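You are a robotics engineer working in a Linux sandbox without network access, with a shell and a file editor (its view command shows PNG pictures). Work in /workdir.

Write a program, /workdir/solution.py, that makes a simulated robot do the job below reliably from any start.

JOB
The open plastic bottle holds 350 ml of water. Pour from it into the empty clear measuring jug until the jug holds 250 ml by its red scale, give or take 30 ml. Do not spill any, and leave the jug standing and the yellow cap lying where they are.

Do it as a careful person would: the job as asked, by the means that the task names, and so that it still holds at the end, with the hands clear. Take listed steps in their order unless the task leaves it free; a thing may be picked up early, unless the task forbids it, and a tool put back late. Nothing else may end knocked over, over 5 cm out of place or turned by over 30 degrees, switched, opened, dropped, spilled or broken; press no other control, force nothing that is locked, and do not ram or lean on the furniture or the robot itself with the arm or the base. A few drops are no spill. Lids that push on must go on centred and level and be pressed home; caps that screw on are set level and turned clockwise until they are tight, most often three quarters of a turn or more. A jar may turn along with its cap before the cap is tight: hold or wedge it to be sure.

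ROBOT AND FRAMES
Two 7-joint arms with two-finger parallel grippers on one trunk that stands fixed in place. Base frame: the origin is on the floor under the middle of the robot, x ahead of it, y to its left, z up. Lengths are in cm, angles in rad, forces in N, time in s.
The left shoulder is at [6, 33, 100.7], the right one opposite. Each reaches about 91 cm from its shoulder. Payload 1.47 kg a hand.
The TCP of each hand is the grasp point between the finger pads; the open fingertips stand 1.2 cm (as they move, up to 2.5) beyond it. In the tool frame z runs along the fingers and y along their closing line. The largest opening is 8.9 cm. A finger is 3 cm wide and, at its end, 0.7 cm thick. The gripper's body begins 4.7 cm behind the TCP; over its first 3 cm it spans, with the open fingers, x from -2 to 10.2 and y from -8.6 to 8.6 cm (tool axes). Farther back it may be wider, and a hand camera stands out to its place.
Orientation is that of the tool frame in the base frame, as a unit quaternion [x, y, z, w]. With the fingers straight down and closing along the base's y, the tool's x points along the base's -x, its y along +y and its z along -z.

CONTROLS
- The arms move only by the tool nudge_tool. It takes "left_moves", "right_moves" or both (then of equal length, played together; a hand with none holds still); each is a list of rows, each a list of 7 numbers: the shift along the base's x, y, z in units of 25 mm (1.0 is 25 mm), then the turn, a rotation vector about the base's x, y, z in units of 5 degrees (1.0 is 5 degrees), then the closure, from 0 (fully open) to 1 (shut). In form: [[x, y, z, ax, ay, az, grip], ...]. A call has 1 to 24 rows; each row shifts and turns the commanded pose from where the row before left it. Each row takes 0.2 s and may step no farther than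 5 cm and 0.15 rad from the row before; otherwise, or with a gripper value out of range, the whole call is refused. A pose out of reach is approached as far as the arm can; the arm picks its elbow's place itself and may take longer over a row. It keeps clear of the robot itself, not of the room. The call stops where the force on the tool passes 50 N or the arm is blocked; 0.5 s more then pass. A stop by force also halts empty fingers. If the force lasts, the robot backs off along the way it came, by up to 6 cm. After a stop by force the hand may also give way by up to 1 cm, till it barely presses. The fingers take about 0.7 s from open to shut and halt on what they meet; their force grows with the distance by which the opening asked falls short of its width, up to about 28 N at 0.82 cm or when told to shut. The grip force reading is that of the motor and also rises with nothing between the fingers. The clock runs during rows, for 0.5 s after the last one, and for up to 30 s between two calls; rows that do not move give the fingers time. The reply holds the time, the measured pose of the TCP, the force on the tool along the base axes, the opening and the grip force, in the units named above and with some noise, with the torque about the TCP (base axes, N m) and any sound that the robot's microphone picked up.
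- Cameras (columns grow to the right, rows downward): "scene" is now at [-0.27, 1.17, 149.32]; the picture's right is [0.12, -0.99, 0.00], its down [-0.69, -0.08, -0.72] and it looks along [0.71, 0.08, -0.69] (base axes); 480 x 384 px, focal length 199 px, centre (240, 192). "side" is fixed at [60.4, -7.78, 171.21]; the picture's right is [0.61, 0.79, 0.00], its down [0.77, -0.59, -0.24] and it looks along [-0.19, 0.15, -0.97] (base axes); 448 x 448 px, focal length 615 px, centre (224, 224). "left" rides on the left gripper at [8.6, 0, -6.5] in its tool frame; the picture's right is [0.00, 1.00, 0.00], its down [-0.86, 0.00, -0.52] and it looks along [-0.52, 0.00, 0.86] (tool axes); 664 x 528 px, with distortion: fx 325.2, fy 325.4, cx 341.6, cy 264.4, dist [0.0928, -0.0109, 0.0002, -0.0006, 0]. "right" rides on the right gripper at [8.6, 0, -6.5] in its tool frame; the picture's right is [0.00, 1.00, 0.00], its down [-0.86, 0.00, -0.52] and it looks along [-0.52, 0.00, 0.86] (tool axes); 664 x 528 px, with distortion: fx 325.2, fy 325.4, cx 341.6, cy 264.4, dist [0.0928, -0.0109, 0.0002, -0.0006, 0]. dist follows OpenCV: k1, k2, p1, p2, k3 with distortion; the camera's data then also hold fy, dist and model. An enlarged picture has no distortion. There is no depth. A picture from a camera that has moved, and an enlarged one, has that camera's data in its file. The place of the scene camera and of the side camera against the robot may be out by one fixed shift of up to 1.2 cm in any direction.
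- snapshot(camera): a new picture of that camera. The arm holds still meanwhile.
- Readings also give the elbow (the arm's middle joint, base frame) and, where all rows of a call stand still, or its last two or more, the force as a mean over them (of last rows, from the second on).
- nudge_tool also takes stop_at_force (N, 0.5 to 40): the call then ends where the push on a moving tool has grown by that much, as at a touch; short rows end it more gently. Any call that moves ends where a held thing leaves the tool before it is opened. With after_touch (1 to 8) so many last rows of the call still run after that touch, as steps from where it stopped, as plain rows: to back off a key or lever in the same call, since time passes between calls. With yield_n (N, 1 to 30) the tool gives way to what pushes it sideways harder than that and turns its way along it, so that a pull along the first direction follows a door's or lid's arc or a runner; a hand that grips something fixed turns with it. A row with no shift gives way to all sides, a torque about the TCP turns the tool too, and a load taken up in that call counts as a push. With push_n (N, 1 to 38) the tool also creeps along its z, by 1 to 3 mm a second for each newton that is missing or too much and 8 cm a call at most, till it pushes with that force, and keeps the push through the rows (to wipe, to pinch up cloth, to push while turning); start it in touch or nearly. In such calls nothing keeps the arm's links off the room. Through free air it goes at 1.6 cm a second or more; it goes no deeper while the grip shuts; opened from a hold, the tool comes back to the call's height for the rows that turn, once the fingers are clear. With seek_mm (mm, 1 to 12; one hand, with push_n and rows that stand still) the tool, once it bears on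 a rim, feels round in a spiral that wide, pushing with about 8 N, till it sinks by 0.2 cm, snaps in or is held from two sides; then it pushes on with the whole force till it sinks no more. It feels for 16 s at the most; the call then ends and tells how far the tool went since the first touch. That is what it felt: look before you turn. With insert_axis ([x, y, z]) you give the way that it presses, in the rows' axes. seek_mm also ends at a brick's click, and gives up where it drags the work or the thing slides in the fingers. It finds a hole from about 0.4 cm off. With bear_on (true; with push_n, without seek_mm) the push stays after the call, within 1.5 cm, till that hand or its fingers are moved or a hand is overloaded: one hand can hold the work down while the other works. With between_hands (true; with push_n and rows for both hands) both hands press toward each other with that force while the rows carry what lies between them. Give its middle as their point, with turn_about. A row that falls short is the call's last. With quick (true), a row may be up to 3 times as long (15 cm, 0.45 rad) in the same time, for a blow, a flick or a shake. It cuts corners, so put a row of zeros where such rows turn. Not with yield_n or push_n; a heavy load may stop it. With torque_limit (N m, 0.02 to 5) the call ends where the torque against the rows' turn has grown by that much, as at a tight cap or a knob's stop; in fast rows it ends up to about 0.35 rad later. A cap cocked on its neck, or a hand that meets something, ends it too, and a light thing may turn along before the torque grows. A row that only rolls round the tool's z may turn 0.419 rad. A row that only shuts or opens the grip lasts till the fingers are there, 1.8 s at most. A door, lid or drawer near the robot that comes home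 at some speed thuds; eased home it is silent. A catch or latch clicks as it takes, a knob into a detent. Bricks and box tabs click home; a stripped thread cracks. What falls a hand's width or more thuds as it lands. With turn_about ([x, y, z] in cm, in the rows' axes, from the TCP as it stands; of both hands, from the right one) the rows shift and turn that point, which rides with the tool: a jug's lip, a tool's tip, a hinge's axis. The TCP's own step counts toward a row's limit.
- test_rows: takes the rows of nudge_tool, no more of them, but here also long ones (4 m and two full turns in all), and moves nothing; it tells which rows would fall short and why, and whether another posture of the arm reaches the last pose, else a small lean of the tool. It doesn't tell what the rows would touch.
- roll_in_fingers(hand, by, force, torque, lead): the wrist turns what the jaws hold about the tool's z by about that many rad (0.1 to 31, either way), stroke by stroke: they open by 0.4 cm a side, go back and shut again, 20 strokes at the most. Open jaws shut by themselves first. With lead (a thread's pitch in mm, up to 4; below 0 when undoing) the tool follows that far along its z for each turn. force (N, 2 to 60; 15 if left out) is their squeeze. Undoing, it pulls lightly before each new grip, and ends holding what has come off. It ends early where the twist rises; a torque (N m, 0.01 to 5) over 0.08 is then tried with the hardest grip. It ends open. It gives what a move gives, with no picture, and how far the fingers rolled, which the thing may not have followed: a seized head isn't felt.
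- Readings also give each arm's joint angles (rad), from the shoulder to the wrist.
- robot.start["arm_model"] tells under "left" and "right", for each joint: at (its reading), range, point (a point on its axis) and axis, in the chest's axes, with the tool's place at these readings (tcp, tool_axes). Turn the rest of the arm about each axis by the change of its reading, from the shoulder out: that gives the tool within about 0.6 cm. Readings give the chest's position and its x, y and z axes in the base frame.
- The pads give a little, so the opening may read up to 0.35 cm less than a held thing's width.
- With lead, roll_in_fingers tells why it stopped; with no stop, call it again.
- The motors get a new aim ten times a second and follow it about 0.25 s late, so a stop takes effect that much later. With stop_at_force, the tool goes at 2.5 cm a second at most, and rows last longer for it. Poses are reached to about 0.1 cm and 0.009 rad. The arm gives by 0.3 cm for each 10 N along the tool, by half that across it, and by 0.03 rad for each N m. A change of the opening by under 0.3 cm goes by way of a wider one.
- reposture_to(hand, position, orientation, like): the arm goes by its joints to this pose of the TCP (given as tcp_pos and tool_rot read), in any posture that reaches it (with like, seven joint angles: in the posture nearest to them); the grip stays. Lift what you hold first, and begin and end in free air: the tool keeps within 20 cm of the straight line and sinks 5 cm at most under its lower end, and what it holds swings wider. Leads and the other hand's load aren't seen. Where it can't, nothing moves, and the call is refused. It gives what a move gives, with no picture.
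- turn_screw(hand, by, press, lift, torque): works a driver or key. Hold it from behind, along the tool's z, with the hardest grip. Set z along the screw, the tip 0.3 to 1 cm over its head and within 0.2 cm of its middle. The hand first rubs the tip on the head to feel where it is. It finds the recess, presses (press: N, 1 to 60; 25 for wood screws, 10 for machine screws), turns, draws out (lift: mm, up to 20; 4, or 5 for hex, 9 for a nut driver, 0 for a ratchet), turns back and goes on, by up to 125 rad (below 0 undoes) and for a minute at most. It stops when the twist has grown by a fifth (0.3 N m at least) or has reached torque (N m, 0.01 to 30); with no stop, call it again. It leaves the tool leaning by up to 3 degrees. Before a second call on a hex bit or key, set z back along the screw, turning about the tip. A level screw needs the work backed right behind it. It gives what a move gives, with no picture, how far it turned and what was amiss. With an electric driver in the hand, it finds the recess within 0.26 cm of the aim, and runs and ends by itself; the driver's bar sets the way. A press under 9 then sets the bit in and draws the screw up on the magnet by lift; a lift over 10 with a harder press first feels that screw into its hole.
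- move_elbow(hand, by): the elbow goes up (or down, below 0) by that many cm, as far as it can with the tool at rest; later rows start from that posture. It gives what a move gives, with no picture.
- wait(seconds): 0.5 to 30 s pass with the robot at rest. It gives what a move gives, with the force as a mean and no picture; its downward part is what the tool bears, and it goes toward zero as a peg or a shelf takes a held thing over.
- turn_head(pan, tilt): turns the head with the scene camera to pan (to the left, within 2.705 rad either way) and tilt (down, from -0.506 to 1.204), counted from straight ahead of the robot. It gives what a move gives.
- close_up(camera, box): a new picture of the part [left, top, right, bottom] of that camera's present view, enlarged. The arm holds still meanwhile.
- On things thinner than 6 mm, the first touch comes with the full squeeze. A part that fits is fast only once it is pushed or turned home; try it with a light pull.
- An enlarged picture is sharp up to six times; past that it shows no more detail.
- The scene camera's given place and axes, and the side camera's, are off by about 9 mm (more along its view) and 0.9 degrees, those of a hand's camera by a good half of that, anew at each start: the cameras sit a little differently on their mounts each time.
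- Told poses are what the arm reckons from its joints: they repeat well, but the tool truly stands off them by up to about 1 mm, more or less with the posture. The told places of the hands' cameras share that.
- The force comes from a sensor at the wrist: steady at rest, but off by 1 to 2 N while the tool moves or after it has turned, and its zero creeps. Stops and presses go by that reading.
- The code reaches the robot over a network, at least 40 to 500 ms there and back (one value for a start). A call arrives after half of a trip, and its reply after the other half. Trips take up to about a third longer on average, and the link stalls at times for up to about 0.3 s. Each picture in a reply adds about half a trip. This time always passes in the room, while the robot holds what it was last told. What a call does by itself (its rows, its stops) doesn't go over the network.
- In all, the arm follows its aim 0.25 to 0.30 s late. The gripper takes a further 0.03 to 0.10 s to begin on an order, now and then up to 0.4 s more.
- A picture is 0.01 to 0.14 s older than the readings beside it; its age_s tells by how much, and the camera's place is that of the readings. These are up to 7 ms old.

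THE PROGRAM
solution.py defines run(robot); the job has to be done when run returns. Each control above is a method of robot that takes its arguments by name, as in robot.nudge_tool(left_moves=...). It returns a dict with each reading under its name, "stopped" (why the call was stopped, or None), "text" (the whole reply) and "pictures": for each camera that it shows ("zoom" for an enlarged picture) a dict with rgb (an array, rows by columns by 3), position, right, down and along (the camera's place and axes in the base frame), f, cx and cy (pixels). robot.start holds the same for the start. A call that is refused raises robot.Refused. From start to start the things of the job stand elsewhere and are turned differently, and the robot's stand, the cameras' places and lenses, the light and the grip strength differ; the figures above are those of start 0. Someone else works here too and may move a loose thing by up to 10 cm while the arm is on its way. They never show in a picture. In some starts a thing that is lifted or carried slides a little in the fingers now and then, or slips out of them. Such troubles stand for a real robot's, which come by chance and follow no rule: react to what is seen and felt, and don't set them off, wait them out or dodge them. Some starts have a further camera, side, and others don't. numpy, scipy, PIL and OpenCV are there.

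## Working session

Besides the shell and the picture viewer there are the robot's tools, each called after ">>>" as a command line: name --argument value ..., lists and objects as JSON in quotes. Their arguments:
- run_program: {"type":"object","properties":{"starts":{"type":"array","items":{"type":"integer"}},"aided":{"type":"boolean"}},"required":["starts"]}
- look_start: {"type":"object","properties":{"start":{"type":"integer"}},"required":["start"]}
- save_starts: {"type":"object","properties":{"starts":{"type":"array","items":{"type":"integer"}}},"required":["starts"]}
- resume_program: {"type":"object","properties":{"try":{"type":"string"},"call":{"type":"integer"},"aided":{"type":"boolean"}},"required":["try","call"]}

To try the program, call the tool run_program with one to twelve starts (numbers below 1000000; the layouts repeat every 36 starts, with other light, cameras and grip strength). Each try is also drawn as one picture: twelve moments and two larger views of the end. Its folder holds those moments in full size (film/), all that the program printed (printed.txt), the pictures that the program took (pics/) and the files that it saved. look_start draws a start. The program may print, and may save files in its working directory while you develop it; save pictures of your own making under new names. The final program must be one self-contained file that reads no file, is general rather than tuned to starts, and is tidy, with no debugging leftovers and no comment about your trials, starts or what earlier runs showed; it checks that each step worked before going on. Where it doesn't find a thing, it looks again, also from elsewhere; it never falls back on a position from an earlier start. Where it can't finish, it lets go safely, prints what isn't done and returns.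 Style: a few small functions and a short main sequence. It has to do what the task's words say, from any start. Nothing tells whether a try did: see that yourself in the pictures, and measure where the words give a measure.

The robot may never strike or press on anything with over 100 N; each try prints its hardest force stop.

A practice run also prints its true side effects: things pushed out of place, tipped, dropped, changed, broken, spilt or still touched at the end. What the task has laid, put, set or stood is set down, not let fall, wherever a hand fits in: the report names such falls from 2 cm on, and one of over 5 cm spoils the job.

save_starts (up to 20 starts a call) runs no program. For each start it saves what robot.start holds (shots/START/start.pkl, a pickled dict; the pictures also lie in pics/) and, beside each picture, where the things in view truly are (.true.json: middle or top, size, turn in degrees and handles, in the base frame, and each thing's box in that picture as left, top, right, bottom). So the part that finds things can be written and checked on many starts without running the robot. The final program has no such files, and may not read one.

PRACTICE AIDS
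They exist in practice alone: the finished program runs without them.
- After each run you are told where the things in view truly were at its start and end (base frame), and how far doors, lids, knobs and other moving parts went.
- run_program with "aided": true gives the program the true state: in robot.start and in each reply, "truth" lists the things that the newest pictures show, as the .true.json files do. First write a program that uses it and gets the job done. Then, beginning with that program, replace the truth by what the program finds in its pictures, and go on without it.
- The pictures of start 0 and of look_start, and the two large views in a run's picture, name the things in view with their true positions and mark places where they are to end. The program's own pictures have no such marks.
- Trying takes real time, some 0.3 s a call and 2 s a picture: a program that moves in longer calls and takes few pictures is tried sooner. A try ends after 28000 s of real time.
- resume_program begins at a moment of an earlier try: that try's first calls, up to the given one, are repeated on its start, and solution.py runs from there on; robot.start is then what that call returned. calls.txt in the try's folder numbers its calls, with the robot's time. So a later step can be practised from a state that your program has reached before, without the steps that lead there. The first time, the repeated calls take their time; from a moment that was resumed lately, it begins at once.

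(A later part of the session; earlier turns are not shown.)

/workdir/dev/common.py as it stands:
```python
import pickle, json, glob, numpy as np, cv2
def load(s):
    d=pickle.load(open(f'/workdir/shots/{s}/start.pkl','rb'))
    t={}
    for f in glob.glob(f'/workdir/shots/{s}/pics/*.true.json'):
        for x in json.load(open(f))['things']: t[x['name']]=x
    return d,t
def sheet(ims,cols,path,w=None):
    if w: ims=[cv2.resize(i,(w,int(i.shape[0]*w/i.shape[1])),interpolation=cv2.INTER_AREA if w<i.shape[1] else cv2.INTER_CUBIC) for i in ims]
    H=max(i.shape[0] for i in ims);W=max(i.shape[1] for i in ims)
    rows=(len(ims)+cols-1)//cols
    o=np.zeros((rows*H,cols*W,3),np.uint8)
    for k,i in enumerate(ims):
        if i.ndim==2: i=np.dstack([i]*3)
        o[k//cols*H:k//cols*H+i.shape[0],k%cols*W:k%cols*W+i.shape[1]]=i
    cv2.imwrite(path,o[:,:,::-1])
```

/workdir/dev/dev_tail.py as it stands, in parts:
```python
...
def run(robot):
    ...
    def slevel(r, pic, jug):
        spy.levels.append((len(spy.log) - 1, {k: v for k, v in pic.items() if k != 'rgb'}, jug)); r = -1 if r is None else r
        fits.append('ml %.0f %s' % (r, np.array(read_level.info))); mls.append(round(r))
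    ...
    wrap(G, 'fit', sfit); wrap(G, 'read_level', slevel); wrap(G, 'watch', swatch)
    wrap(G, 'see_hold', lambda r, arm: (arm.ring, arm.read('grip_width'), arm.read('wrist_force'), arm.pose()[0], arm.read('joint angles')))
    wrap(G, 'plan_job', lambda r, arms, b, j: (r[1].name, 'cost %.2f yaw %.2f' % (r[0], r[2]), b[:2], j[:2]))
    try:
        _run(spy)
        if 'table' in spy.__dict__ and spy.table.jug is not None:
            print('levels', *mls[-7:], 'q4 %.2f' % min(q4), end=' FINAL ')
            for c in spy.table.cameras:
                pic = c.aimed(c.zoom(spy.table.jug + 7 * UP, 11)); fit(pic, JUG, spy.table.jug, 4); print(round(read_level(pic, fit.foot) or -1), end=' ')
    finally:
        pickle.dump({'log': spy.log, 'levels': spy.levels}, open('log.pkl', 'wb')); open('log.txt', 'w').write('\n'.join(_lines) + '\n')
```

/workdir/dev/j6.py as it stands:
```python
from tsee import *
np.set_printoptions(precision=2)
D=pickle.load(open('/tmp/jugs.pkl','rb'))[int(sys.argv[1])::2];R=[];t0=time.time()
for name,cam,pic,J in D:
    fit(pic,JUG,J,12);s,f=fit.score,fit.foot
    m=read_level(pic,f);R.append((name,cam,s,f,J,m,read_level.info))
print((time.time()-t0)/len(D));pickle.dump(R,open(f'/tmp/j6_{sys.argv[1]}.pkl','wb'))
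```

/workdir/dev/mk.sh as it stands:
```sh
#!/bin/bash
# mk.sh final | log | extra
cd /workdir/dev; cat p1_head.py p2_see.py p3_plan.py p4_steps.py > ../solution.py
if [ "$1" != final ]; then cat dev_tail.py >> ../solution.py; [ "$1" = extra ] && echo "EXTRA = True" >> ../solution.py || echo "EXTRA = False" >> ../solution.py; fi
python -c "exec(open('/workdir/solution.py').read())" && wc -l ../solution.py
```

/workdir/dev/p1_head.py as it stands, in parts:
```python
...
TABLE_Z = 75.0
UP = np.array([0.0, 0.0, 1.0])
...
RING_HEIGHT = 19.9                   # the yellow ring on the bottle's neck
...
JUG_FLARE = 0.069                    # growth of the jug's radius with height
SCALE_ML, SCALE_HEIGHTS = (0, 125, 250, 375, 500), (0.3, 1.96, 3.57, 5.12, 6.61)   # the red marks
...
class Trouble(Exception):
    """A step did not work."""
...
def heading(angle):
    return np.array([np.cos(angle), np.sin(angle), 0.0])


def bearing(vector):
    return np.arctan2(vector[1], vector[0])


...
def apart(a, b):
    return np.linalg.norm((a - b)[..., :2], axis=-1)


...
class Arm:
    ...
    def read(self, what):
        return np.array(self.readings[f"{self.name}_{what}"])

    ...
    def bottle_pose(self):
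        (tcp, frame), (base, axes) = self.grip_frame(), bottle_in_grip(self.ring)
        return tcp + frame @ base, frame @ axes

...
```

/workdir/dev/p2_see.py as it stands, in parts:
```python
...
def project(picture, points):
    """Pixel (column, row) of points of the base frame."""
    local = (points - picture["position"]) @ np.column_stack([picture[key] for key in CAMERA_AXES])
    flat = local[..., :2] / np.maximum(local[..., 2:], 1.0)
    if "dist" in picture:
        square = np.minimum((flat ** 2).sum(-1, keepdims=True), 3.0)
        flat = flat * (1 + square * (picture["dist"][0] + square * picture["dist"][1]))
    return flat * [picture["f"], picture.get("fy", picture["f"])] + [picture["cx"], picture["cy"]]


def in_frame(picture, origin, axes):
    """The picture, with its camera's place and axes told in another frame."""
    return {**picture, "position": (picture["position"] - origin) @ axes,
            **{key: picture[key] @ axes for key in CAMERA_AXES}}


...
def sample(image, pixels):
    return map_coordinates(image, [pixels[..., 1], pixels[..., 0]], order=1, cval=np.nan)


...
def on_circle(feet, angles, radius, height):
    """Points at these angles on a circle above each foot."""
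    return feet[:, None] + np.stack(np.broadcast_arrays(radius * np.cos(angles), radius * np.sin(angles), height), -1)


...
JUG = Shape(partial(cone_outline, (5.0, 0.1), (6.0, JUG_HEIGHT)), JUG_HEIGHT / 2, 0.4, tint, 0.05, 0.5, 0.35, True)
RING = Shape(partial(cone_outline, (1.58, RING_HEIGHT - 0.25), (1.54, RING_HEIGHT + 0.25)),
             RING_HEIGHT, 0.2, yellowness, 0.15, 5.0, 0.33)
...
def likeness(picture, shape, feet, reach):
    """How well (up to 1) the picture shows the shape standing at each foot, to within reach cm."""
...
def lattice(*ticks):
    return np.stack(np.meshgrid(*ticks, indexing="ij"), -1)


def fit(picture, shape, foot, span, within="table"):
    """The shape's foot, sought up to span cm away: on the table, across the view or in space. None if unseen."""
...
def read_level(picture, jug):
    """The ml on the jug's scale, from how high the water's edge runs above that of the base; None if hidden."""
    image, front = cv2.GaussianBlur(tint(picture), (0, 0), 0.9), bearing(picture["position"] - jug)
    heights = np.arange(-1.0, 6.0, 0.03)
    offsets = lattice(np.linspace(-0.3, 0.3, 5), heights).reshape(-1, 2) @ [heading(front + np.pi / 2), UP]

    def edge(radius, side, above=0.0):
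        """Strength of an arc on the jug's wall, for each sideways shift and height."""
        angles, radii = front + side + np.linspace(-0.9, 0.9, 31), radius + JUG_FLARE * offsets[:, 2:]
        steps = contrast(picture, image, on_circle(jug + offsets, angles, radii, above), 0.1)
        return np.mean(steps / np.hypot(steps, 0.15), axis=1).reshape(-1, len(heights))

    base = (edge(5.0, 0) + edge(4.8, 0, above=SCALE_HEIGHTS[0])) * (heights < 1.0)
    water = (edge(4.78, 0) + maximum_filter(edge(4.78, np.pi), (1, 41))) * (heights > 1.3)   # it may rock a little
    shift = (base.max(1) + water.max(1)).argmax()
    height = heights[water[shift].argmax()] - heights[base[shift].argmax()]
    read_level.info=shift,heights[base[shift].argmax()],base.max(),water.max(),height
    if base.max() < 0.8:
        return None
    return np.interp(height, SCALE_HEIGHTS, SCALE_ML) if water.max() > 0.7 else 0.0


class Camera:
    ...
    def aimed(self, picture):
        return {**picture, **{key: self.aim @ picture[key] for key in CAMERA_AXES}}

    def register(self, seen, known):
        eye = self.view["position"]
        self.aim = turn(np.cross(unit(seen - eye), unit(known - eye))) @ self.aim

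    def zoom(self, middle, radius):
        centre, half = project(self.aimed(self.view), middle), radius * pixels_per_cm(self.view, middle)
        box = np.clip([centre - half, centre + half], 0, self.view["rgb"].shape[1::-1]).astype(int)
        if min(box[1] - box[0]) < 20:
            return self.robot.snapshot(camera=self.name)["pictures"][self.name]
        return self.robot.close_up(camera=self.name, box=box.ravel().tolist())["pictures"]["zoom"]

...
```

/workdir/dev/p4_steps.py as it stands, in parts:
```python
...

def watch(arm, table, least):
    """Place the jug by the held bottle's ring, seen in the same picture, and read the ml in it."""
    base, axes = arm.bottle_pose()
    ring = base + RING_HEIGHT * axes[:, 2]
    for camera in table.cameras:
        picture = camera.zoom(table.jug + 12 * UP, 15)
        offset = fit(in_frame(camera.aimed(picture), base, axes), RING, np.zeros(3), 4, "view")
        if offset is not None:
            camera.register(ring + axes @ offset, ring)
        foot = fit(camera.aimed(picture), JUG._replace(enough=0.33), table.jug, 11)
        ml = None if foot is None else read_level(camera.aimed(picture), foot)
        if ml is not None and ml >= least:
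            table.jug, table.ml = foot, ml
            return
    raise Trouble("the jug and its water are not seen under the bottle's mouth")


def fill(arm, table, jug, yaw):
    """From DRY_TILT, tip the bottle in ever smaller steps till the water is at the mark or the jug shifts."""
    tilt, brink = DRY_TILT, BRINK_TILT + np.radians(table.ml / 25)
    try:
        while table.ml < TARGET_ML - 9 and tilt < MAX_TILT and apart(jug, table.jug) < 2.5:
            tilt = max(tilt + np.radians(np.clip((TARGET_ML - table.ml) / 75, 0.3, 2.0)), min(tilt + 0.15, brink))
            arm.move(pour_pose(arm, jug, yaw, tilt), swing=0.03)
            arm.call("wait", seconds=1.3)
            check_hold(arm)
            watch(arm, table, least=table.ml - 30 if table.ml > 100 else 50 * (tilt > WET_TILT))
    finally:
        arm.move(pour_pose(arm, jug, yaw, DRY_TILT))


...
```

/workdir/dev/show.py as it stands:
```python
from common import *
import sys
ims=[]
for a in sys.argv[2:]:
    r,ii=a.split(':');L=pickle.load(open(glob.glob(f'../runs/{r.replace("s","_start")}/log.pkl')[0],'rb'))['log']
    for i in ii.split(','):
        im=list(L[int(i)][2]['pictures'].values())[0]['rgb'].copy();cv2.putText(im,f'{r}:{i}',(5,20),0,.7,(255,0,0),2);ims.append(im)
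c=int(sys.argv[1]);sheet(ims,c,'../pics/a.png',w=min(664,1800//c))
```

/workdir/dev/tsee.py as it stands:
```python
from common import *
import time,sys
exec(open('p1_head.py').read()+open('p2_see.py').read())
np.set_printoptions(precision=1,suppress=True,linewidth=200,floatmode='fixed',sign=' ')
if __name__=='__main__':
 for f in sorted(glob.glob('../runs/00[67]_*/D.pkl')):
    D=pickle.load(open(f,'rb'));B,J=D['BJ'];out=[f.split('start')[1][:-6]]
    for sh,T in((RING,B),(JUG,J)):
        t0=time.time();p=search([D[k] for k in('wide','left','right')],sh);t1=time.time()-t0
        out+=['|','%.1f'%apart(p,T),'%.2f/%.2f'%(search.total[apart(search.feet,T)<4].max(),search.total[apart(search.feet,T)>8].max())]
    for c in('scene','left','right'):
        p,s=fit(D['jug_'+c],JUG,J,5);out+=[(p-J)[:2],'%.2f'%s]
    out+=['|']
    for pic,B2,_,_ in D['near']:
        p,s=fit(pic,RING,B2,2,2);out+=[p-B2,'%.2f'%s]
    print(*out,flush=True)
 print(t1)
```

View /workdir/pics/a.png

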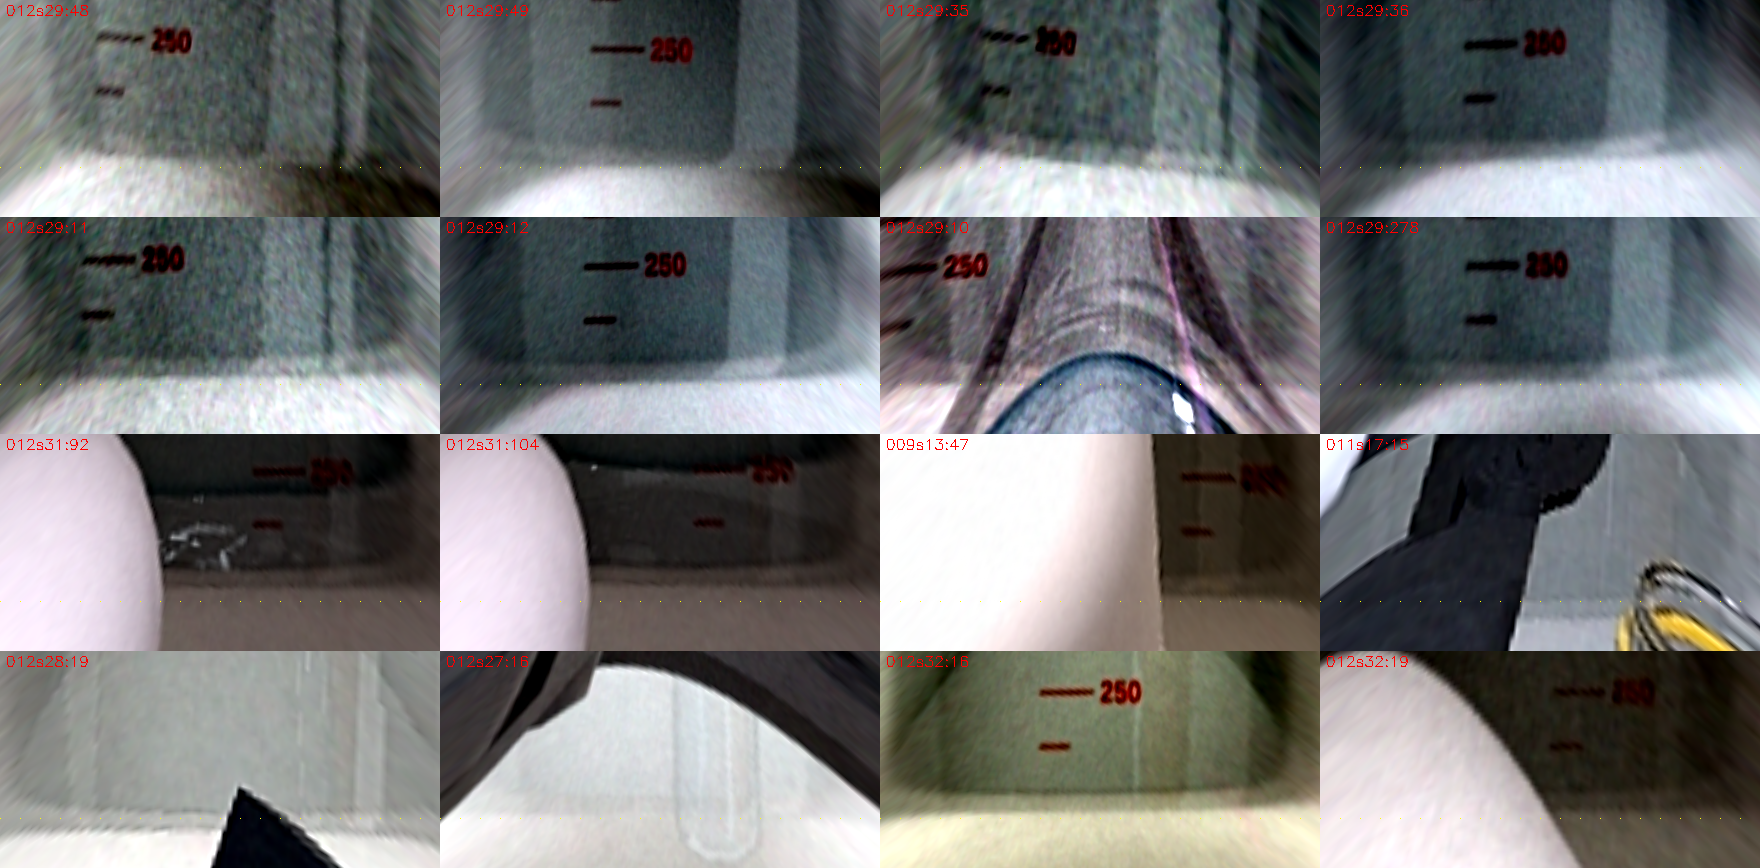

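```bash
cd /workdir/dev; python - <<'E'
s=open('p2_see.py').read()
s=s.replace('''"""The ml on the jug's scale, from how high the water's edge runs above that of the base; None if hidden."""''',
'''"""How plainly the jug's base shows, and the ml on its scale, from how high the water's edge runs above it."""''')
s=s.replace('''    if base.max() < 0.8:
        return None
    return np.interp(height, SCALE_HEIGHTS, SCALE_ML) if water.max() > 0.7 else 0.0
''','''    return base.max(), np.interp(height, SCALE_HEIGHTS, SCALE_ML) if water.max() > 0.7 else 0.0
''')
open('p2_see.py','w').write(s)
s=open('p4_steps.py').read()
a=s.index('def watch(');b=s.index('def fill(')
s=s[:a]+'''def watch(arm, table, least):
    """Place the jug by the held bottle's ring, seen in the same picture, and read the ml in it."""
    base, axes = arm.bottle_pose()
    ring, plainest, sighting = base + RING_HEIGHT * axes[:, 2], 0.45, None
    for camera in table.cameras:
        picture = camera.zoom(table.jug + 12 * UP, 15)
        offset = fit(in_frame(camera.aimed(picture), base, axes), RING, np.zeros(3), 4, "view")
        if offset is not None:
            camera.register(ring + axes @ offset, ring)
        foot = fit(camera.aimed(picture), JUG, table.jug, 11)
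        plain, ml = (0, 0) if foot is None else read_level(camera.aimed(picture), foot)
        if plain > plainest and ml >= least:
            plainest, sighting = plain, (foot, ml)
        if plainest > 0.9:
            break
    if not sighting:
        raise Trouble("the jug and its water are not seen under the bottle's mouth")
    table.jug, table.ml = sighting


'''+s[b:]
open('p4_steps.py','w').write(s)
s=open('dev_tail.py').read()
s=s.replace("r = -1 if r is None else r","r = -1 if r[0] < .45 else r[1]").replace("print(round(read_level(pic, fit.foot) or -1), end=' ')","r = read_level(pic, fit.foot); print(round(r[1]) if r[0] > .6 else -1, end=' ')")
open('dev_tail.py','w').write(s)
E
sed -i 's/m=read_level(pic,f);/m=read_level(pic,f)[1];/' j6.py
cat > s1.py <<'E'
# wide search test
from tsee import *
np.set_printoptions(precision=2)
out=[]
for f in sorted(sum([glob.glob(f'../runs/{r}_*/log.pkl') for r in sys.argv[1:]],[])):
    L=pickle.load(open(f,'rb'))['log'][:9];J=None
    for name,k,o in L:
        for t in o.get('truth') or []:
            if t['name']=='measuring jug':J=np.r_[t['centre'][:2],75]-1.45*heading(np.radians(t['yaw']))
    pics=[L[7][2]['pictures']['zoom'],L[5][2]['pictures']['left'],L[6][2]['pictures']['right']]
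    r=[]
    for sh in(JUG._replace(clear=False),JUG):
        t0=time.time();step=1.;feet=lattice(np.arange(22,108,step),np.arange(-50,45,step),[TABLE_Z])[:,:,0];total=0
        for p in pics:
            s=likeness(p,sh,feet.reshape(-1,3),.7*step).reshape(feet.shape[:2]);total=total+maximum_filter(s,5)+.2*s
        r+=[total[apart(feet,J)<4].max(),total[apart(feet,J)>7].max(),apart(feet.reshape(-1,3)[total.argmax()],J)]
    print(f.split('/')[2],np.array(r),'%.1f'%(time.time()-t0),flush=True)
E
export OMP_NUM_THREADS=1; (python s1.py 011 009 > /tmp/a1.txt & python s1.py 012 > /tmp/a2.txt; wait); cat /tmp/a1.txt /tmp/a2.txt
```

```text
009_start0 [ 2.46  1.26  0.30  2.07  1.03  0.30] 1.1
009_start10 [ 2.40  1.19  0.46  2.06  0.92  0.46] 1.5
009_start11 [ 2.44  1.14  0.87  2.04  0.93  0.39] 1.4
009_start12 [ 2.26  1.25  0.26  1.95  1.01  0.74] 1.4
009_start13 [ 2.44  1.57  0.75  2.02  1.07  0.75] 1.4
009_start2 [ 2.44  1.23  0.82  2.04  1.08  0.82] 1.5
009_start4 [ 2.36  1.27  0.54  1.98  1.02  0.54] 1.1
009_start5 [ 2.29  1.27  0.34  1.97  0.99  0.34] 1.4
009_start6 [ 2.47  1.20  1.33  2.05  0.92  1.33] 1.2
009_start7 [ 2.43  1.26  0.37  2.06  0.99  0.37] 1.6
009_start8 [ 2.21  1.14  1.98  1.88  0.98  1.98] 1.3
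009_start9 [ 2.28  1.47  0.54  1.79  1.10  0.54] 1.3
011_start10 [ 2.39  1.18  0.46  2.07  0.91  0.46] 1.4
011_start11 [ 2.43  1.17  0.87  2.04  0.94  0.39] 1.2
011_start14 [ 2.48  1.21  0.96  2.00  0.98  0.96] 1.2
011_start15 [ 2.41  1.13  0.95  2.04  0.90  0.14] 1.6
011_start16 [ 2.44  1.16  0.92  2.07  0.99  0.92] 1.6
011_start17 [ 2.14  1.35  2.05  1.87  1.26  2.05] 1.4
011_start18 [ 2.53  1.19  1.24  2.10  0.92  1.24] 1.1
011_start19 [ 2.21  1.28  0.99  1.88  1.02  0.80] 1.2
011_start20 [ 2.25  1.48  2.10  1.89  1.11  1.12] 1.1
011_start21 [ 2.37  1.19  1.77  1.99  1.02  1.77] 1.4
011_start22 [ 2.43  1.49  0.69  2.02  1.08  0.69] 1.5
011_start6 [ 2.48  1.20  1.33  2.05  0.94  1.33] 1.4
012_start23 [ 2.43  1.17  1.25  2.04  0.93  1.01] 1.5
012_start24 [ 2.50  1.27  1.40  2.03  1.00  1.40] 1.1
012_start25 [ 2.51  1.22  0.90  2.07  0.99  0.84] 1.2
012_start26 [ 2.52  1.31  0.81  2.10  1.07  0.81] 1.1
012_start27 [ 2.27  1.44  0.93  1.97  1.07  0.93] 1.3
012_start28 [ 2.35  1.59  2.77  1.94  1.32  1.84] 1.4
012_start29 [ 2.01  1.28  0.47  1.72  1.08  0.47] 1.5
012_start30 [ 2.42  1.21  1.62  1.96  1.06  1.62] 1.3
012_start31 [ 2.35  1.11  1.36  1.94  1.01  1.36] 1.4
012_start32 [ 2.46  1.37  1.09  2.05  1.08  1.09] 1.1
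012_start33 [ 2.46  1.09  1.02  2.05  0.95  1.02] 1.1
012_start34 [ 2.28  1.34  1.91  1.96  1.17  1.91] 1.3
```

```bash
cd /workdir/dev; ./mk.sh log; grep -l MOVED ../runs/*/printed.txt; grep MOVED ../runs/*/printed.txt | head -20; ls ../runs/012_start29; grep -il "someone\|was moved\|moved by" ../runs/*/*.txt | head
```

```text
861 ../solution.py
calls.txt
film
film.png
log.pkl
log.txt
pics
printed.txt
solution.py
```

>>> run_program --starts '[29,35,65,72,73,74,75,76,77,79,80,81]' --aided true

```text
start 29: the program ran to its end; ended at 187 s after 165 calls; force stops 0; side effects: none; picture: runs/013_start29/film.png
truly, at the start (base frame, cm): water bottle middle [58.1, 0.6, 85.6], turned 85.0 degrees; measuring jug middle [75.3, 12.3, 82.2], turned -103.0 degrees
truly, at the end (base frame, cm): water bottle middle [58.2, 0.7, 85.6], turned 85.0 degrees; measuring jug middle [75.3, 12.3, 82.2], turned -103.0 degrees
 13   4.5 plan_job right cost 0.02 yaw 0.57 [58.46  0.99] [76.1  14.09]
   INHAND 23 [ 0.3 -0.   0.1] 0
Not done: the jug was last seen to hold 294 ml of the 250 ml asked for.
levels 234 277 238 284 243 289 294 q4 1.07 FINAL 260 255 255

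start 35: the program ran to its end; ended at 165 s after 153 calls; force stops 0; side effects: none; picture: runs/013_start35/film.png
truly, at the start (base frame, cm): water bottle middle [56.6, -12.0, 85.6], turned -51.0 degrees; measuring jug middle [85.2, 19.2, 82.2], turned -87.0 degrees
truly, at the end (base frame, cm): water bottle middle [56.9, -12.4, 85.6], turned -57.0 degrees; measuring jug middle [85.2, 19.2, 82.2], turned -87.0 degrees
 13   5.3 plan_job left cost 0.98 yaw -0.73 [ 56.   -11.98] [84.47 20.98]
   INHAND 23 [ 0.7 -0.1  0.1] 0
   INHAND 62 [ 0.5  0.1 -0.6] 71
   INHAND 126 [ 0.3 -0.  -1.4] 4
Done: the jug was last seen to hold 248 ml of the 250 ml asked for.
levels 99 143 171 192 234 248 248 q4 1.51 FINAL 250 248 236

start 65: the program ran to its end; ended at 195 s after 166 calls; force stops 0; side effects: none; picture: runs/013_start65/film.png
truly, at the start (base frame, cm): water bottle middle [58.1, 0.6, 85.6], turned 85.0 degrees; measuring jug middle [75.3, 12.3, 82.2], turned -103.0 degrees
truly, at the end (base frame, cm): water bottle middle [58.4, 0.5, 85.6], turned 82.0 degrees; measuring jug middle [75.3, 12.3, 82.2], turned -103.0 degrees
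 13   4.4 plan_job right cost 0.02 yaw 0.58 [58.53  1.08] [75.85 14.3 ]
   INHAND 23 [ 0.3 -0.  -0.1] 0
Done: the jug was last seen to hold 279 ml of the 250 ml asked for.
levels 236 294 241 298 245 296 279 q4 1.04 FINAL 267 255 257

start 72: the program ran to its end; ended at 143 s after 125 calls; force stops 0; side effects: none; picture: runs/013_start72/film.png
truly, at the start (base frame, cm): water bottle middle [55.4, -10.0, 85.6], turned -2.0 degrees; measuring jug middle [62.2, 7.6, 82.2], turned 38.0 degrees
truly, at the end (base frame, cm): water bottle middle [55.5, -10.0, 85.6], turned -3.0 degrees; measuring jug middle [62.2, 7.6, 82.2], turned 38.0 degrees
 13   5.4 plan_job right cost 0.20 yaw 0.70 [55.46 -9.37] [61.25  7.37]
   INHAND 23 [ 0.4 -0.   0. ] 0
Done: the jug was last seen to hold 241 ml of the 250 ml asked for.
levels 136 178 203 222 236 245 241 q4 1.96 FINAL 245 243 252

start 73: the program ran to its end; ended at 269 s after 176 calls; force stops 0; side effects: none; picture: runs/013_start73/film.png
truly, at the start (base frame, cm): water bottle middle [43.7, 3.4, 85.6], turned -24.0 degrees; measuring jug middle [75.2, 25.5, 82.2], turned -28.0 degrees
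truly, at the end (base frame, cm): water bottle middle [43.2, 4.0, 85.6], turned -25.0 degrees; measuring jug middle [75.2, 25.5, 82.2], turned -28.0 degrees
 13   5.8 plan_job left cost 1.72 yaw -0.17 [43.55  3.25] [73.71 26.4 ]
   INHAND 23 [0.7 0.  0.1] 0
   INHAND 24 [ 1.7 -0.  -4.3] 1
Trouble: the bottle has slid 4.6 cm in the fingers.
   INHAND 40 [ 0.7 -0.1 -0. ] 0
   INHAND 52 [ 0.5  0.1 -0.6] 2
   INHAND 62 [ 0.5 -0.  -1.1] 25
   INHAND 137 [ 0.2  0.  -1.6] 5
   INHAND 142 [ 0.2  0.  -2.2] 1
Done: the jug was last seen to hold 248 ml of the 250 ml asked for.
levels 157 192 199 208 217 243 248 q4 1.86 FINAL 257 248 252

start 74: the program ran to its end; ended at 196 s after 177 calls; force stops 0; side effects: none; picture: runs/013_start74/film.png
truly, at the start (base frame, cm): water bottle middle [39.0, -5.7, 85.6], turned -59.0 degrees; measuring jug middle [78.4, 13.9, 82.2], turned -118.0 degrees; lid middle [51.1, -8.6, 75.6], turned -135.0 degrees
truly, at the end (base frame, cm): water bottle middle [39.0, -5.8, 85.6], turned -59.0 degrees; measuring jug middle [78.4, 13.9, 82.2], turned -118.0 degrees
 13   5.0 plan_job left cost 0.65 yaw -0.36 [38.97 -5.52] [79.27 15.3 ]
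   INHAND 23 [ 0.5 -0.  -0.1] 0
Done: the jug was last seen to hold 255 ml of the 250 ml asked for.
levels 229 234 234 238 241 248 255 q4 1.67 FINAL 255 252 265

start 75: the program ran to its end; ended at 236 s after 154 calls; force stops 0; side effects: none; picture: runs/013_start75/film.png
truly, at the start (base frame, cm): water bottle middle [90.0, -8.7, 85.6], turned 100.0 degrees; measuring jug middle [70.5, 15.3, 82.2], turned 153.0 degrees
truly, at the end (base frame, cm): water bottle middle [90.1, -8.5, 85.6], turned 91.0 degrees; measuring jug middle [70.5, 15.3, 82.2], turned 153.0 degrees
 13   6.3 plan_job right cost 2.38 yaw 0.27 [90.3  -9.23] [71.47 14.21]
   INHAND 23 [0.2 0.  0. ] 0
   INHAND 24 [ 0.3 -0.1 -4.9] 0
Trouble: the bottle has slid 5.0 cm in the fingers.
   INHAND 40 [ 0.3 -0.1  0.1] 0
   INHAND 136 [-0.1 -0.1 -0.5] 1
Done: the jug was last seen to hold 245 ml of the 250 ml asked for.
levels 203 217 222 234 241 248 245 q4 1.34 FINAL 248 245 252

start 76: the program ran to its end; ended at 146 s after 137 calls; force stops 0; side effects: none; picture: runs/013_start76/film.png
truly, at the start (base frame, cm): water bottle middle [54.6, -6.4, 85.6], turned 68.0 degrees; measuring jug middle [72.9, 9.8, 82.2], turned -18.0 degrees
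truly, at the end (base frame, cm): water bottle middle [54.6, -6.1, 85.6], turned 68.0 degrees; measuring jug middle [72.9, 9.8, 82.2], turned -18.0 degrees
 13   5.2 plan_job right cost 0.15 yaw 0.24 [55.53 -6.46] [72.5  10.21]
   INHAND 23 [ 0.2 -0.  -0. ] 0
Done: the jug was last seen to hold 248 ml of the 250 ml asked for.
levels 173 199 217 234 234 243 248 q4 1.44 FINAL 245 252 260

start 77: the program ran to its end; ended at 199 s after 177 calls; force stops 0; side effects: none; picture: runs/013_start77/film.png
truly, at the start (base frame, cm): water bottle middle [46.5, -16.3, 85.6], turned 25.0 degrees; measuring jug middle [77.9, 8.3, 82.2], turned 158.0 degrees; lid middle [56.2, -13.8, 75.6], turned -135.0 degrees
truly, at the end (base frame, cm): water bottle middle [46.5, -16.3, 85.6], turned 24.0 degrees; measuring jug middle [77.9, 8.3, 82.2], turned 158.0 degrees
 13   5.0 plan_job left cost 0.30 yaw -0.88 [ 46.9  -16.15] [79.17  8.22]
   INHAND 23 [ 0.7 -0.  -0.1] 0
Done: the jug was last seen to hold 257 ml of the 250 ml asked for.
levels 213 227 231 231 238 245 257 q4 1.56 FINAL 257 255 260

start 79: the program ran to its end; ended at 207 s after 166 calls; force stops 0; side effects: none; picture: runs/013_start79/film.png
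truly, at the start (base frame, cm): water bottle middle [38.2, -11.0, 85.6], turned 22.0 degrees; measuring jug middle [62.3, 9.5, 82.2], turned 170.0 degrees
truly, at the end (base frame, cm): water bottle middle [38.5, -10.9, 85.6], turned 33.0 degrees; measuring jug middle [62.3, 9.5, 82.2], turned 170.0 degrees
 13   5.2 plan_job right cost 1.15 yaw -0.15 [ 38.43 -10.72] [63.31  9.54]
   INHAND 23 [0.2 0.1 0.1] 0
   INHAND 24 [ 0.1 -0.  -2.2] 0
Trouble: the bottle has slid 2.2 cm in the fingers.
   INHAND 40 [0.1 0.  0.1] 0
Done: the jug was last seen to hold 252 ml of the 250 ml asked for.
levels 210 227 234 224 229 243 252 q4 1.84 FINAL 257 245 255

start 80: the program ran to its end; ended at 158 s after 137 calls; force stops 0; side effects: none; picture: runs/013_start80/film.png
truly, at the start (base frame, cm): water bottle middle [55.9, 0.9, 85.6], turned 77.0 degrees; measuring jug middle [73.4, 21.1, 82.2], turned 129.0 degrees
truly, at the end (base frame, cm): water bottle middle [55.9, 1.1, 85.6], turned 79.0 degrees; measuring jug middle [73.4, 21.1, 82.2], turned 129.0 degrees
 13   4.9 plan_job right cost 0.40 yaw 0.59 [56.21  0.44] [74.37 19.74]
   INHAND 23 [ 0.1  0.  -0. ] 0
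   INHAND 60 [-0.1  0.1 -0.6] 82
Done: the jug was last seen to hold 250 ml of the 250 ml asked for.
levels 173 201 229 236 241 250 250 q4 1.09 FINAL 250 243 241

start 81: the program ran to its end; ended at 180 s after 154 calls; force stops 0; side effects: none; picture: runs/013_start81/film.png
truly, at the start (base frame, cm): water bottle middle [63.6, -20.9, 85.6], turned -152.0 degrees; measuring jug middle [71.2, 27.5, 82.2], turned 42.0 degrees; lid middle [52.3, -16.9, 75.6], turned -135.0 degrees
truly, at the end (base frame, cm): water bottle middle [63.7, -20.8, 85.6], turned -159.0 degrees; measuring jug middle [71.2, 27.5, 82.2], turned 42.0 degrees
 13   5.2 plan_job right cost 0.94 yaw -0.04 [ 63.08 -20.57] [69.51 26.52]
   INHAND 23 [0.5 0.1 0.1] 0
   INHAND 24 [ 0.4  0.1 -4.4] 0
Trouble: the bottle has slid 4.6 cm in the fingers.
   INHAND 40 [ 0.5  0.1 -0. ] 0
Done: the jug was last seen to hold 245 ml of the 250 ml asked for.
levels 143 173 203 217 231 248 245 q4 0.96 FINAL 248 241 245
```

```bash
cd /workdir/dev; grep watch ../runs/013_start29/log.txt | cut -c1-260; grep watch ../runs/013_start65/log.txt | cut -c1-260
```

```text
 48  47.6 watch tilt 61.9 g 378 R [ 0.52 -0.04  0.39] 0.67 J [-0.08 -0.18  0.  ] 0.43 ml 0 [0.   0.26 0.62 0.31 4.62] R [0.36 0.05 0.4 ] 0.62 J [0.1  0.18 0.  ] 0.57 ml 0 [0.   0.08 0.68 0.53 3.75]
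 53  54.1 watch tilt 70.5 g 372 R [0. 0. 0.] 0.63 J [ 0.25 -0.1   0.  ] 0.39 ml 0 [ 0.   -0.13  0.62  0.32  3.3 ] R [0.02 0.01 0.02] 0.61 J [0.04 0.11 0.  ] 0.57 ml 0 [4.   0.14 0.66 0.5  3.6 ]
 58  60.6 watch tilt 78.3 g 385 R [-0.02 -0.01 -0.02] 0.61 J [-0.32 -0.65  0.  ] 0.38 ml 0 [ 3.   -0.16  0.59  0.36  4.02] R [-0.   -0.03 -0.03] 0.62 J [0.16 0.11 0.  ] 0.55 ml 0 [0.   0.02 0.71 0.53 3.66]
 63  66.6 watch tilt 80.0 g 390 R [-0.02  0.02  0.01] 0.58 J [-0.03 -0.53  0.  ] 0.39 ml 0 [ 4.   -0.49  0.54  0.25  4.08] R [-0.01  0.03  0.  ] 0.63 J [0.07 0.14 0.  ] 0.57 ml 0 [0.   0.2  0.69 0.53 3.69]
 68  72.5 watch tilt 82.1 g 384 R [0. 0. 0.] 0.60 J [-0.14  0.2   0.  ] 0.40 ml 0 [2.   0.32 0.59 0.32 2.31] R [0. 0. 0.] 0.61 J [0.11 0.14 0.  ] 0.53 ml 0 [2.   0.26 0.69 0.51 3.45]
 73  78.3 watch tilt 84.0 g 352 R [0. 0. 0.] 0.61 J [ 1.26 -0.1   0.  ] 0.39 ml 0 [ 2.   -0.07  0.75  0.38  5.52] R [0. 0. 0.] 0.62 J [ 0.33 -0.13  0.  ] 0.54 ml 0 [ 3.   -0.4   0.65  0.5   3.78]
 77  84.0 watch tilt 85.7 g 314 R [-0.04 -0.   -0.05] 0.60 J [1.81 0.02 0.  ] 0.43 ml 0 [ 3.   -0.58  0.95  0.43  2.19]
 82  88.2 watch tilt 88.4 g 272 R [0.   0.02 0.04] 0.63 J [-0.04 -0.04  0.  ] 0.36 ml 185 [ 3.   -0.34  0.47  1.29  2.73] R [0.   0.03 0.03] 0.63 J [ 0.39 -0.16  0.  ] 0.49 ml 164 [ 2.   -0.31  0.7   1.26  2.46]
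 87  93.8 watch tilt 89.1 g 231 R [ 0.02 -0.02 -0.01] 0.64 J [ 0.27 -0.46  0.  ] 0.37 ml 203 [ 0.   -0.61  0.65  1.38  2.97] R [ 0.01 -0.03 -0.01] 0.63 J [ 0.09 -0.16  0.  ] 0.50 ml 192 [ 2.   -0.01  0.71  1.03  2.82]
 92  99.3 watch tilt 89.8 g 213 R [0. 0. 0.] 0.62 J [-0.27 -0.46  0.  ] 0.37 ml 222 [2.   0.08 0.65 1.14 3.21] R [-0.02  0.   -0.02] 0.64 J [ 0.36 -0.13  0.  ] 0.49 ml 196 [ 2.   -0.31  0.71  1.09  2.88]
 97 104.9 watch tilt 90.8 g 193 R [-0.02  0.   -0.02] 0.63 J [2.89 0.27 0.  ] 0.44 ml 0 [ 4.   -0.07  0.66  0.41  3.63] R [0. 0. 0.] 0.66 J [0.03 0.14 0.  ] 0.48 ml 217 [3.   0.17 0.77 1.05 3.15]
102 110.6 watch tilt 91.2 g 188 R [-0.02  0.02  0.01] 0.64 J [3.31 0.53 0.  ] 0.39 ml 0 [ 3.   -0.34  0.71  0.36  1.65] R [0. 0. 0.] 0.64 J [ 0.33 -0.13  0.  ] 0.49 ml 227 [ 1.   -0.16  0.73  1.26  3.27]
107 116.1 watch tilt 91.2 g 170 R [ 0.02 -0.02 -0.01] 0.63 J [3.37 0.48 0.  ] 0.40 ml 0 [ 2.   -0.34  0.77  0.43  1.65] R [0. 0. 0.] 0.64 J [ 0.36 -0.13  0.  ] 0.49 ml 234 [ 1.   -0.16  0.79  1.31  3.36]
112 121.5 watch tilt 91.7 g 176 R [-0.04  0.02 -0.01] 0.63 J [-0.07 -0.55  0.  ] 0.36 ml 277 [ 0.   -0.31  0.63  1.5   3.9 ] R [-0.01  0.02  0.01] 0.63 J [ 0.39 -0.16  0.  ] 0.49 ml 234 [ 1.   -0.22  0.79  1.21  3.36]
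117 126.8 watch tilt 91.7 g 156 R [ 0.02 -0.    0.02] 0.65 J [ 0.08 -0.58  0.  ] 0.40 ml 277 [ 0.   -0.46  0.68  1.44  3.9 ] R [ 0.01 -0.02 -0.01] 0.63 J [ 0.29 -0.13  0.  ] 0.49 ml 238 [ 1.   -0.16  0.81  1.21  3.42]
122 132.3 watch tilt 92.4 g 156 R [-0.02  0.   -0.02] 0.64 J [-0.02 -0.37  0.  ] 0.37 ml 284 [ 2.   -0.4   0.66  1.47  3.99] R [-0.01  0.02  0.01] 0.64 J [ 0.41 -0.16  0.  ] 0.48 ml 243 [ 1.   -0.22  0.75  1.14  3.48]
126 139.0 watch tilt 62.2 g 122 R [ 0.09 -0.05  0.04] 0.67 J [-0.2  -0.04  0.  ] 0.43 ml 289 [ 4.   -0.25  0.48  1.51  4.05] R [-0.   -0.04 -0.02] 0.60 J [ 0.29 -0.1   0.  ] 0.54 ml 294 [ 1.   -0.58  0.64  1.26  4.11]
 48  49.3 watch tilt 61.9 g 459 R [ 0.53 -0.17  0.3 ] 0.69 J [-0.39  0.02  0.  ] 0.47 ml 0 [ 4.   -0.61  0.51  0.39  3.99] R [0.37 0.2  0.47] 0.63 J [ 0.22 -0.11  0.  ] 0.54 ml 0 [0.   0.02 0.69 0.62 3.57]
 53  55.9 watch tilt 70.4 g 458 R [0. 0. 0.] 0.65 J [-0.52  0.02  0.  ] 0.46 ml 0 [ 4.   -0.43  0.5   0.34  4.08] R [-0.02 -0.01 -0.02] 0.63 J [ 0.25 -0.08  0.  ] 0.56 ml 0 [ 3.   -0.1   0.66  0.59  3.6 ]
 58  62.5 watch tilt 78.2 g 479 R [0.   0.03 0.03] 0.61 J [-0.25  0.32  0.  ] 0.42 ml 0 [ 4.   -0.31  0.51  0.32  3.69] R [-0.02 -0.01 -0.02] 0.64 J [ 0.19 -0.05  0.  ] 0.54 ml 0 [ 3.   -0.04  0.67  0.55  3.57]
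 63  68.7 watch tilt 79.9 g 489 R [0. 0. 0.] 0.60 J [-0.54 -0.04  0.  ] 0.40 ml 0 [ 4.   -0.34  0.52  0.33  4.05] R [0. 0. 0.] 0.64 J [ 0.28 -0.05  0.  ] 0.53 ml 0 [ 3.   -0.1   0.72  0.54  3.54]
 68  74.9 watch tilt 82.2 g 469 R [0. 0. 0.] 0.61 J [-0.45  0.08  0.  ] 0.38 ml 0 [ 4.   -0.43  0.51  0.35  4.05] R [0.02 0.   0.02] 0.63 J [ 0.28 -0.11  0.  ] 0.50 ml 0 [ 4.   -0.19  0.7   0.59  3.6 ]
 73  80.9 watch tilt 83.6 g 437 R [0.02 0.   0.02] 0.61 J [0.1  0.72 0.  ] 0.41 ml 0 [2.   0.23 0.75 0.31 2.79] R [-0.02 -0.   -0.02] 0.64 J [ 0.29 -0.05  0.  ] 0.49 ml 0 [ 0.   -0.04  0.67  0.59  3.54]
 78  87.7 watch tilt 86.5 g 390 R [ 0.02 -0.02 -0.01] 0.62 J [-0.33  0.23  0.  ] 0.37 ml 25 [2.   0.98 0.49 1.22 0.63] R [ 0.03 -0.02  0.02] 0.63 J [ 0.23 -0.08  0.  ] 0.45 ml 106 [ 3.   -0.19  0.69  1.12  1.71]
 83  93.4 watch tilt 87.7 g 350 R [-0.04  0.02 -0.01] 0.62 J [-0.41  0.29  0.  ] 0.39 ml 161 [ 3.   -0.28  0.46  1.16  2.43] R [-0.02 -0.   -0.02] 0.63 J [0.14 0.01 0.  ] 0.45 ml 141 [ 4.   -0.1   0.68  0.84  2.16]
 88  99.2 watch tilt 89.5 g 312 R [0.04 0.   0.05] 0.64 J [-0.38  0.23  0.  ] 0.39 ml 210 [ 2.   -0.43  0.46  1.4   3.06] R [0.   0.03 0.03] 0.63 J [ 0.29 -0.08  0.  ] 0.44 ml 182 [ 3.   -0.19  0.64  1.28  2.7 ]
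 93 105.1 watch tilt 90.1 g 288 R [-0.02  0.   -0.02] 0.63 J [-0.15  0.62  0.  ] 0.38 ml 238 [ 4.   -0.79  0.48  1.08  3.42] R [ 0.01 -0.03 -0.01] 0.63 J [ 0.17 -0.02  0.  ] 0.44 ml 199 [ 3.   -0.01  0.72  1.13  2.91]
 98 111.0 watch tilt 91.2 g 275 R [ 0.02 -0.02 -0.01] 0.64 J [-0.35  0.08  0.  ] 0.40 ml 241 [ 2.   -0.31  0.59  0.95  3.45] R [-0.02  0.   -0.02] 0.63 J [ 0.23 -0.08  0.  ] 0.44 ml 217 [ 2.   -0.1   0.7   1.19  3.15]
103 116.5 watch tilt 91.2 g 253 R [-0.02  0.02  0.01] 0.64 J [-0.3   0.08  0.  ] 0.41 ml 260 [ 2.   -0.34  0.62  0.93  3.69] R [-0.01  0.03  0.01] 0.64 J [ 0.26 -0.05  0.  ] 0.43 ml 234 [ 3.   -0.13  0.77  1.34  3.36]
108 122.2 watch tilt 91.7 g 231 R [0. 0. 0.] 0.63 J [-0.33  0.2   0.  ] 0.38 ml 265 [ 3.   -0.31  0.5   1.03  3.75] R [ 0.03 -0.03  0.02] 0.63 J [ 0.23 -0.08  0.  ] 0.45 ml 234 [ 2.   -0.04  0.74  1.2   3.36]
113 127.8 watch tilt 91.7 g 241 R [-0.02  0.02  0.01] 0.63 J [-0.3   0.23  0.  ] 0.41 ml 289 [ 3.   -0.67  0.57  1.47  4.05] R [-0.03  0.03 -0.02] 0.64 J [0.17 0.13 0.  ] 0.45 ml 236 [3.   0.08 0.78 1.16 3.39]
118 133.6 watch tilt 92.5 g 235 R [ 0.02 -0.02 -0.01] 0.64 J [-0.32  0.07  0.  ] 0.41 ml 294 [ 1.   -0.61  0.62  1.55  4.11] R [ 0.01 -0.02 -0.01] 0.63 J [ 0.14 -0.18  0.  ] 0.45 ml 241 [ 1.   -0.01  0.78  1.34  3.45]
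123 139.1 watch tilt 92.5 g 227 R [-0.02  0.02  0.01] 0.64 J [-0.47 -0.02  0.  ] 0.41 ml 298 [ 1.   -0.4   0.63  1.58  4.17] R [-0.03  0.03 -0.02] 0.64 J [ 0.2  -0.15  0.  ] 0.46 ml 245 [ 2.   -0.04  0.75  1.44  3.51]
127 145.9 watch tilt 62.3 g 181 R [-0.   -0.11 -0.07] 0.68 J [-0.35  0.19  0.  ] 0.45 ml 296 [ 1.   -0.49  0.52  1.52  4.14] R [0.03 0.02 0.04] 0.62 J [0.2  0.09 0.  ] 0.53 ml 279 [ 4.   -0.25  0.59  1.27  3.93]
```

```bash
cd /workdir/dev; cat > lv.py <<'E'
# collect level pictures: (name, camera, aimed picture, foot)
from tsee import *
out=[]
for f in sorted(sum([glob.glob(f'../runs/{r}_*/log.pkl') for r in sys.argv[1:]],[])):
    P=pickle.load(open(f,'rb'));L=P['log'];lv=P['levels']
    hard='start29' in f or 'start65' in f
    if '012_start29' in f: continue
    for i,(n,meta,jug) in enumerate(lv):
        if hard or i>=len(lv)-7 or i%4==0:
            out.append((f.split('/')[2].replace('_start','s')+':%d'%n,L[n][1]['camera'],{**meta,'rgb':list(L[n][2]['pictures'].values())[0]['rgb']},jug,len(lv)-i))
pickle.dump(out,open('/tmp/lv.pkl','wb'));print(len(out))
E
python lv.py 011 012 013
cat > j8.py <<'E'
from tsee import *
D={d[0]:d for d in pickle.load(open('/tmp/lv.pkl','rb'))}
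ims=[]
for n in sys.argv[1:]:
    pic,f=D[n][2],D[n][3];front=bearing(pic['position']-f)
    h=np.arange(5,-1.5,-.03);P=on_circle(f+h[:,None]*UP,front+np.linspace(-1.3,1.3,440),5+JUG_FLARE*h[:,None],0.)
    px=project(pic,P);im=np.dstack([sample(pic['rgb'][...,k].astype(float),px) for k in range(3)]);lo,hi=np.nanpercentile(im,[1,99])
    ch=cv2.GaussianBlur(np.log(im[...,1]+8)-np.log(im[...,0]+8),(0,0),sigmaX=8,sigmaY=1.5);l2,h2=np.nanpercentile(ch,[3,99])
    im=np.nan_to_num(np.clip((im-lo)/(hi-lo),0,1)*255).astype(np.uint8).copy();cv2.putText(im,n,(5,15),0,.5,(255,0,0),1);im[167,::20]=[255,255,0];ims.append(im)
    ims.append(np.nan_to_num(np.clip((ch-l2)/(h2-l2),0,1)*255).astype(np.uint8))
sheet(ims,4,'../pics/a.png')
E
python j8.py 013s29:101 013s29:121 013s29:122 013s29:125 013s29:126 013s65:122 013s65:123 013s65:126 013s65:127 013s29:77; cp ../pics/a.png ../pics/b.png;  python show.py 3 013s29:101,125,126 013s65:122,126,127
```

```text
408
```

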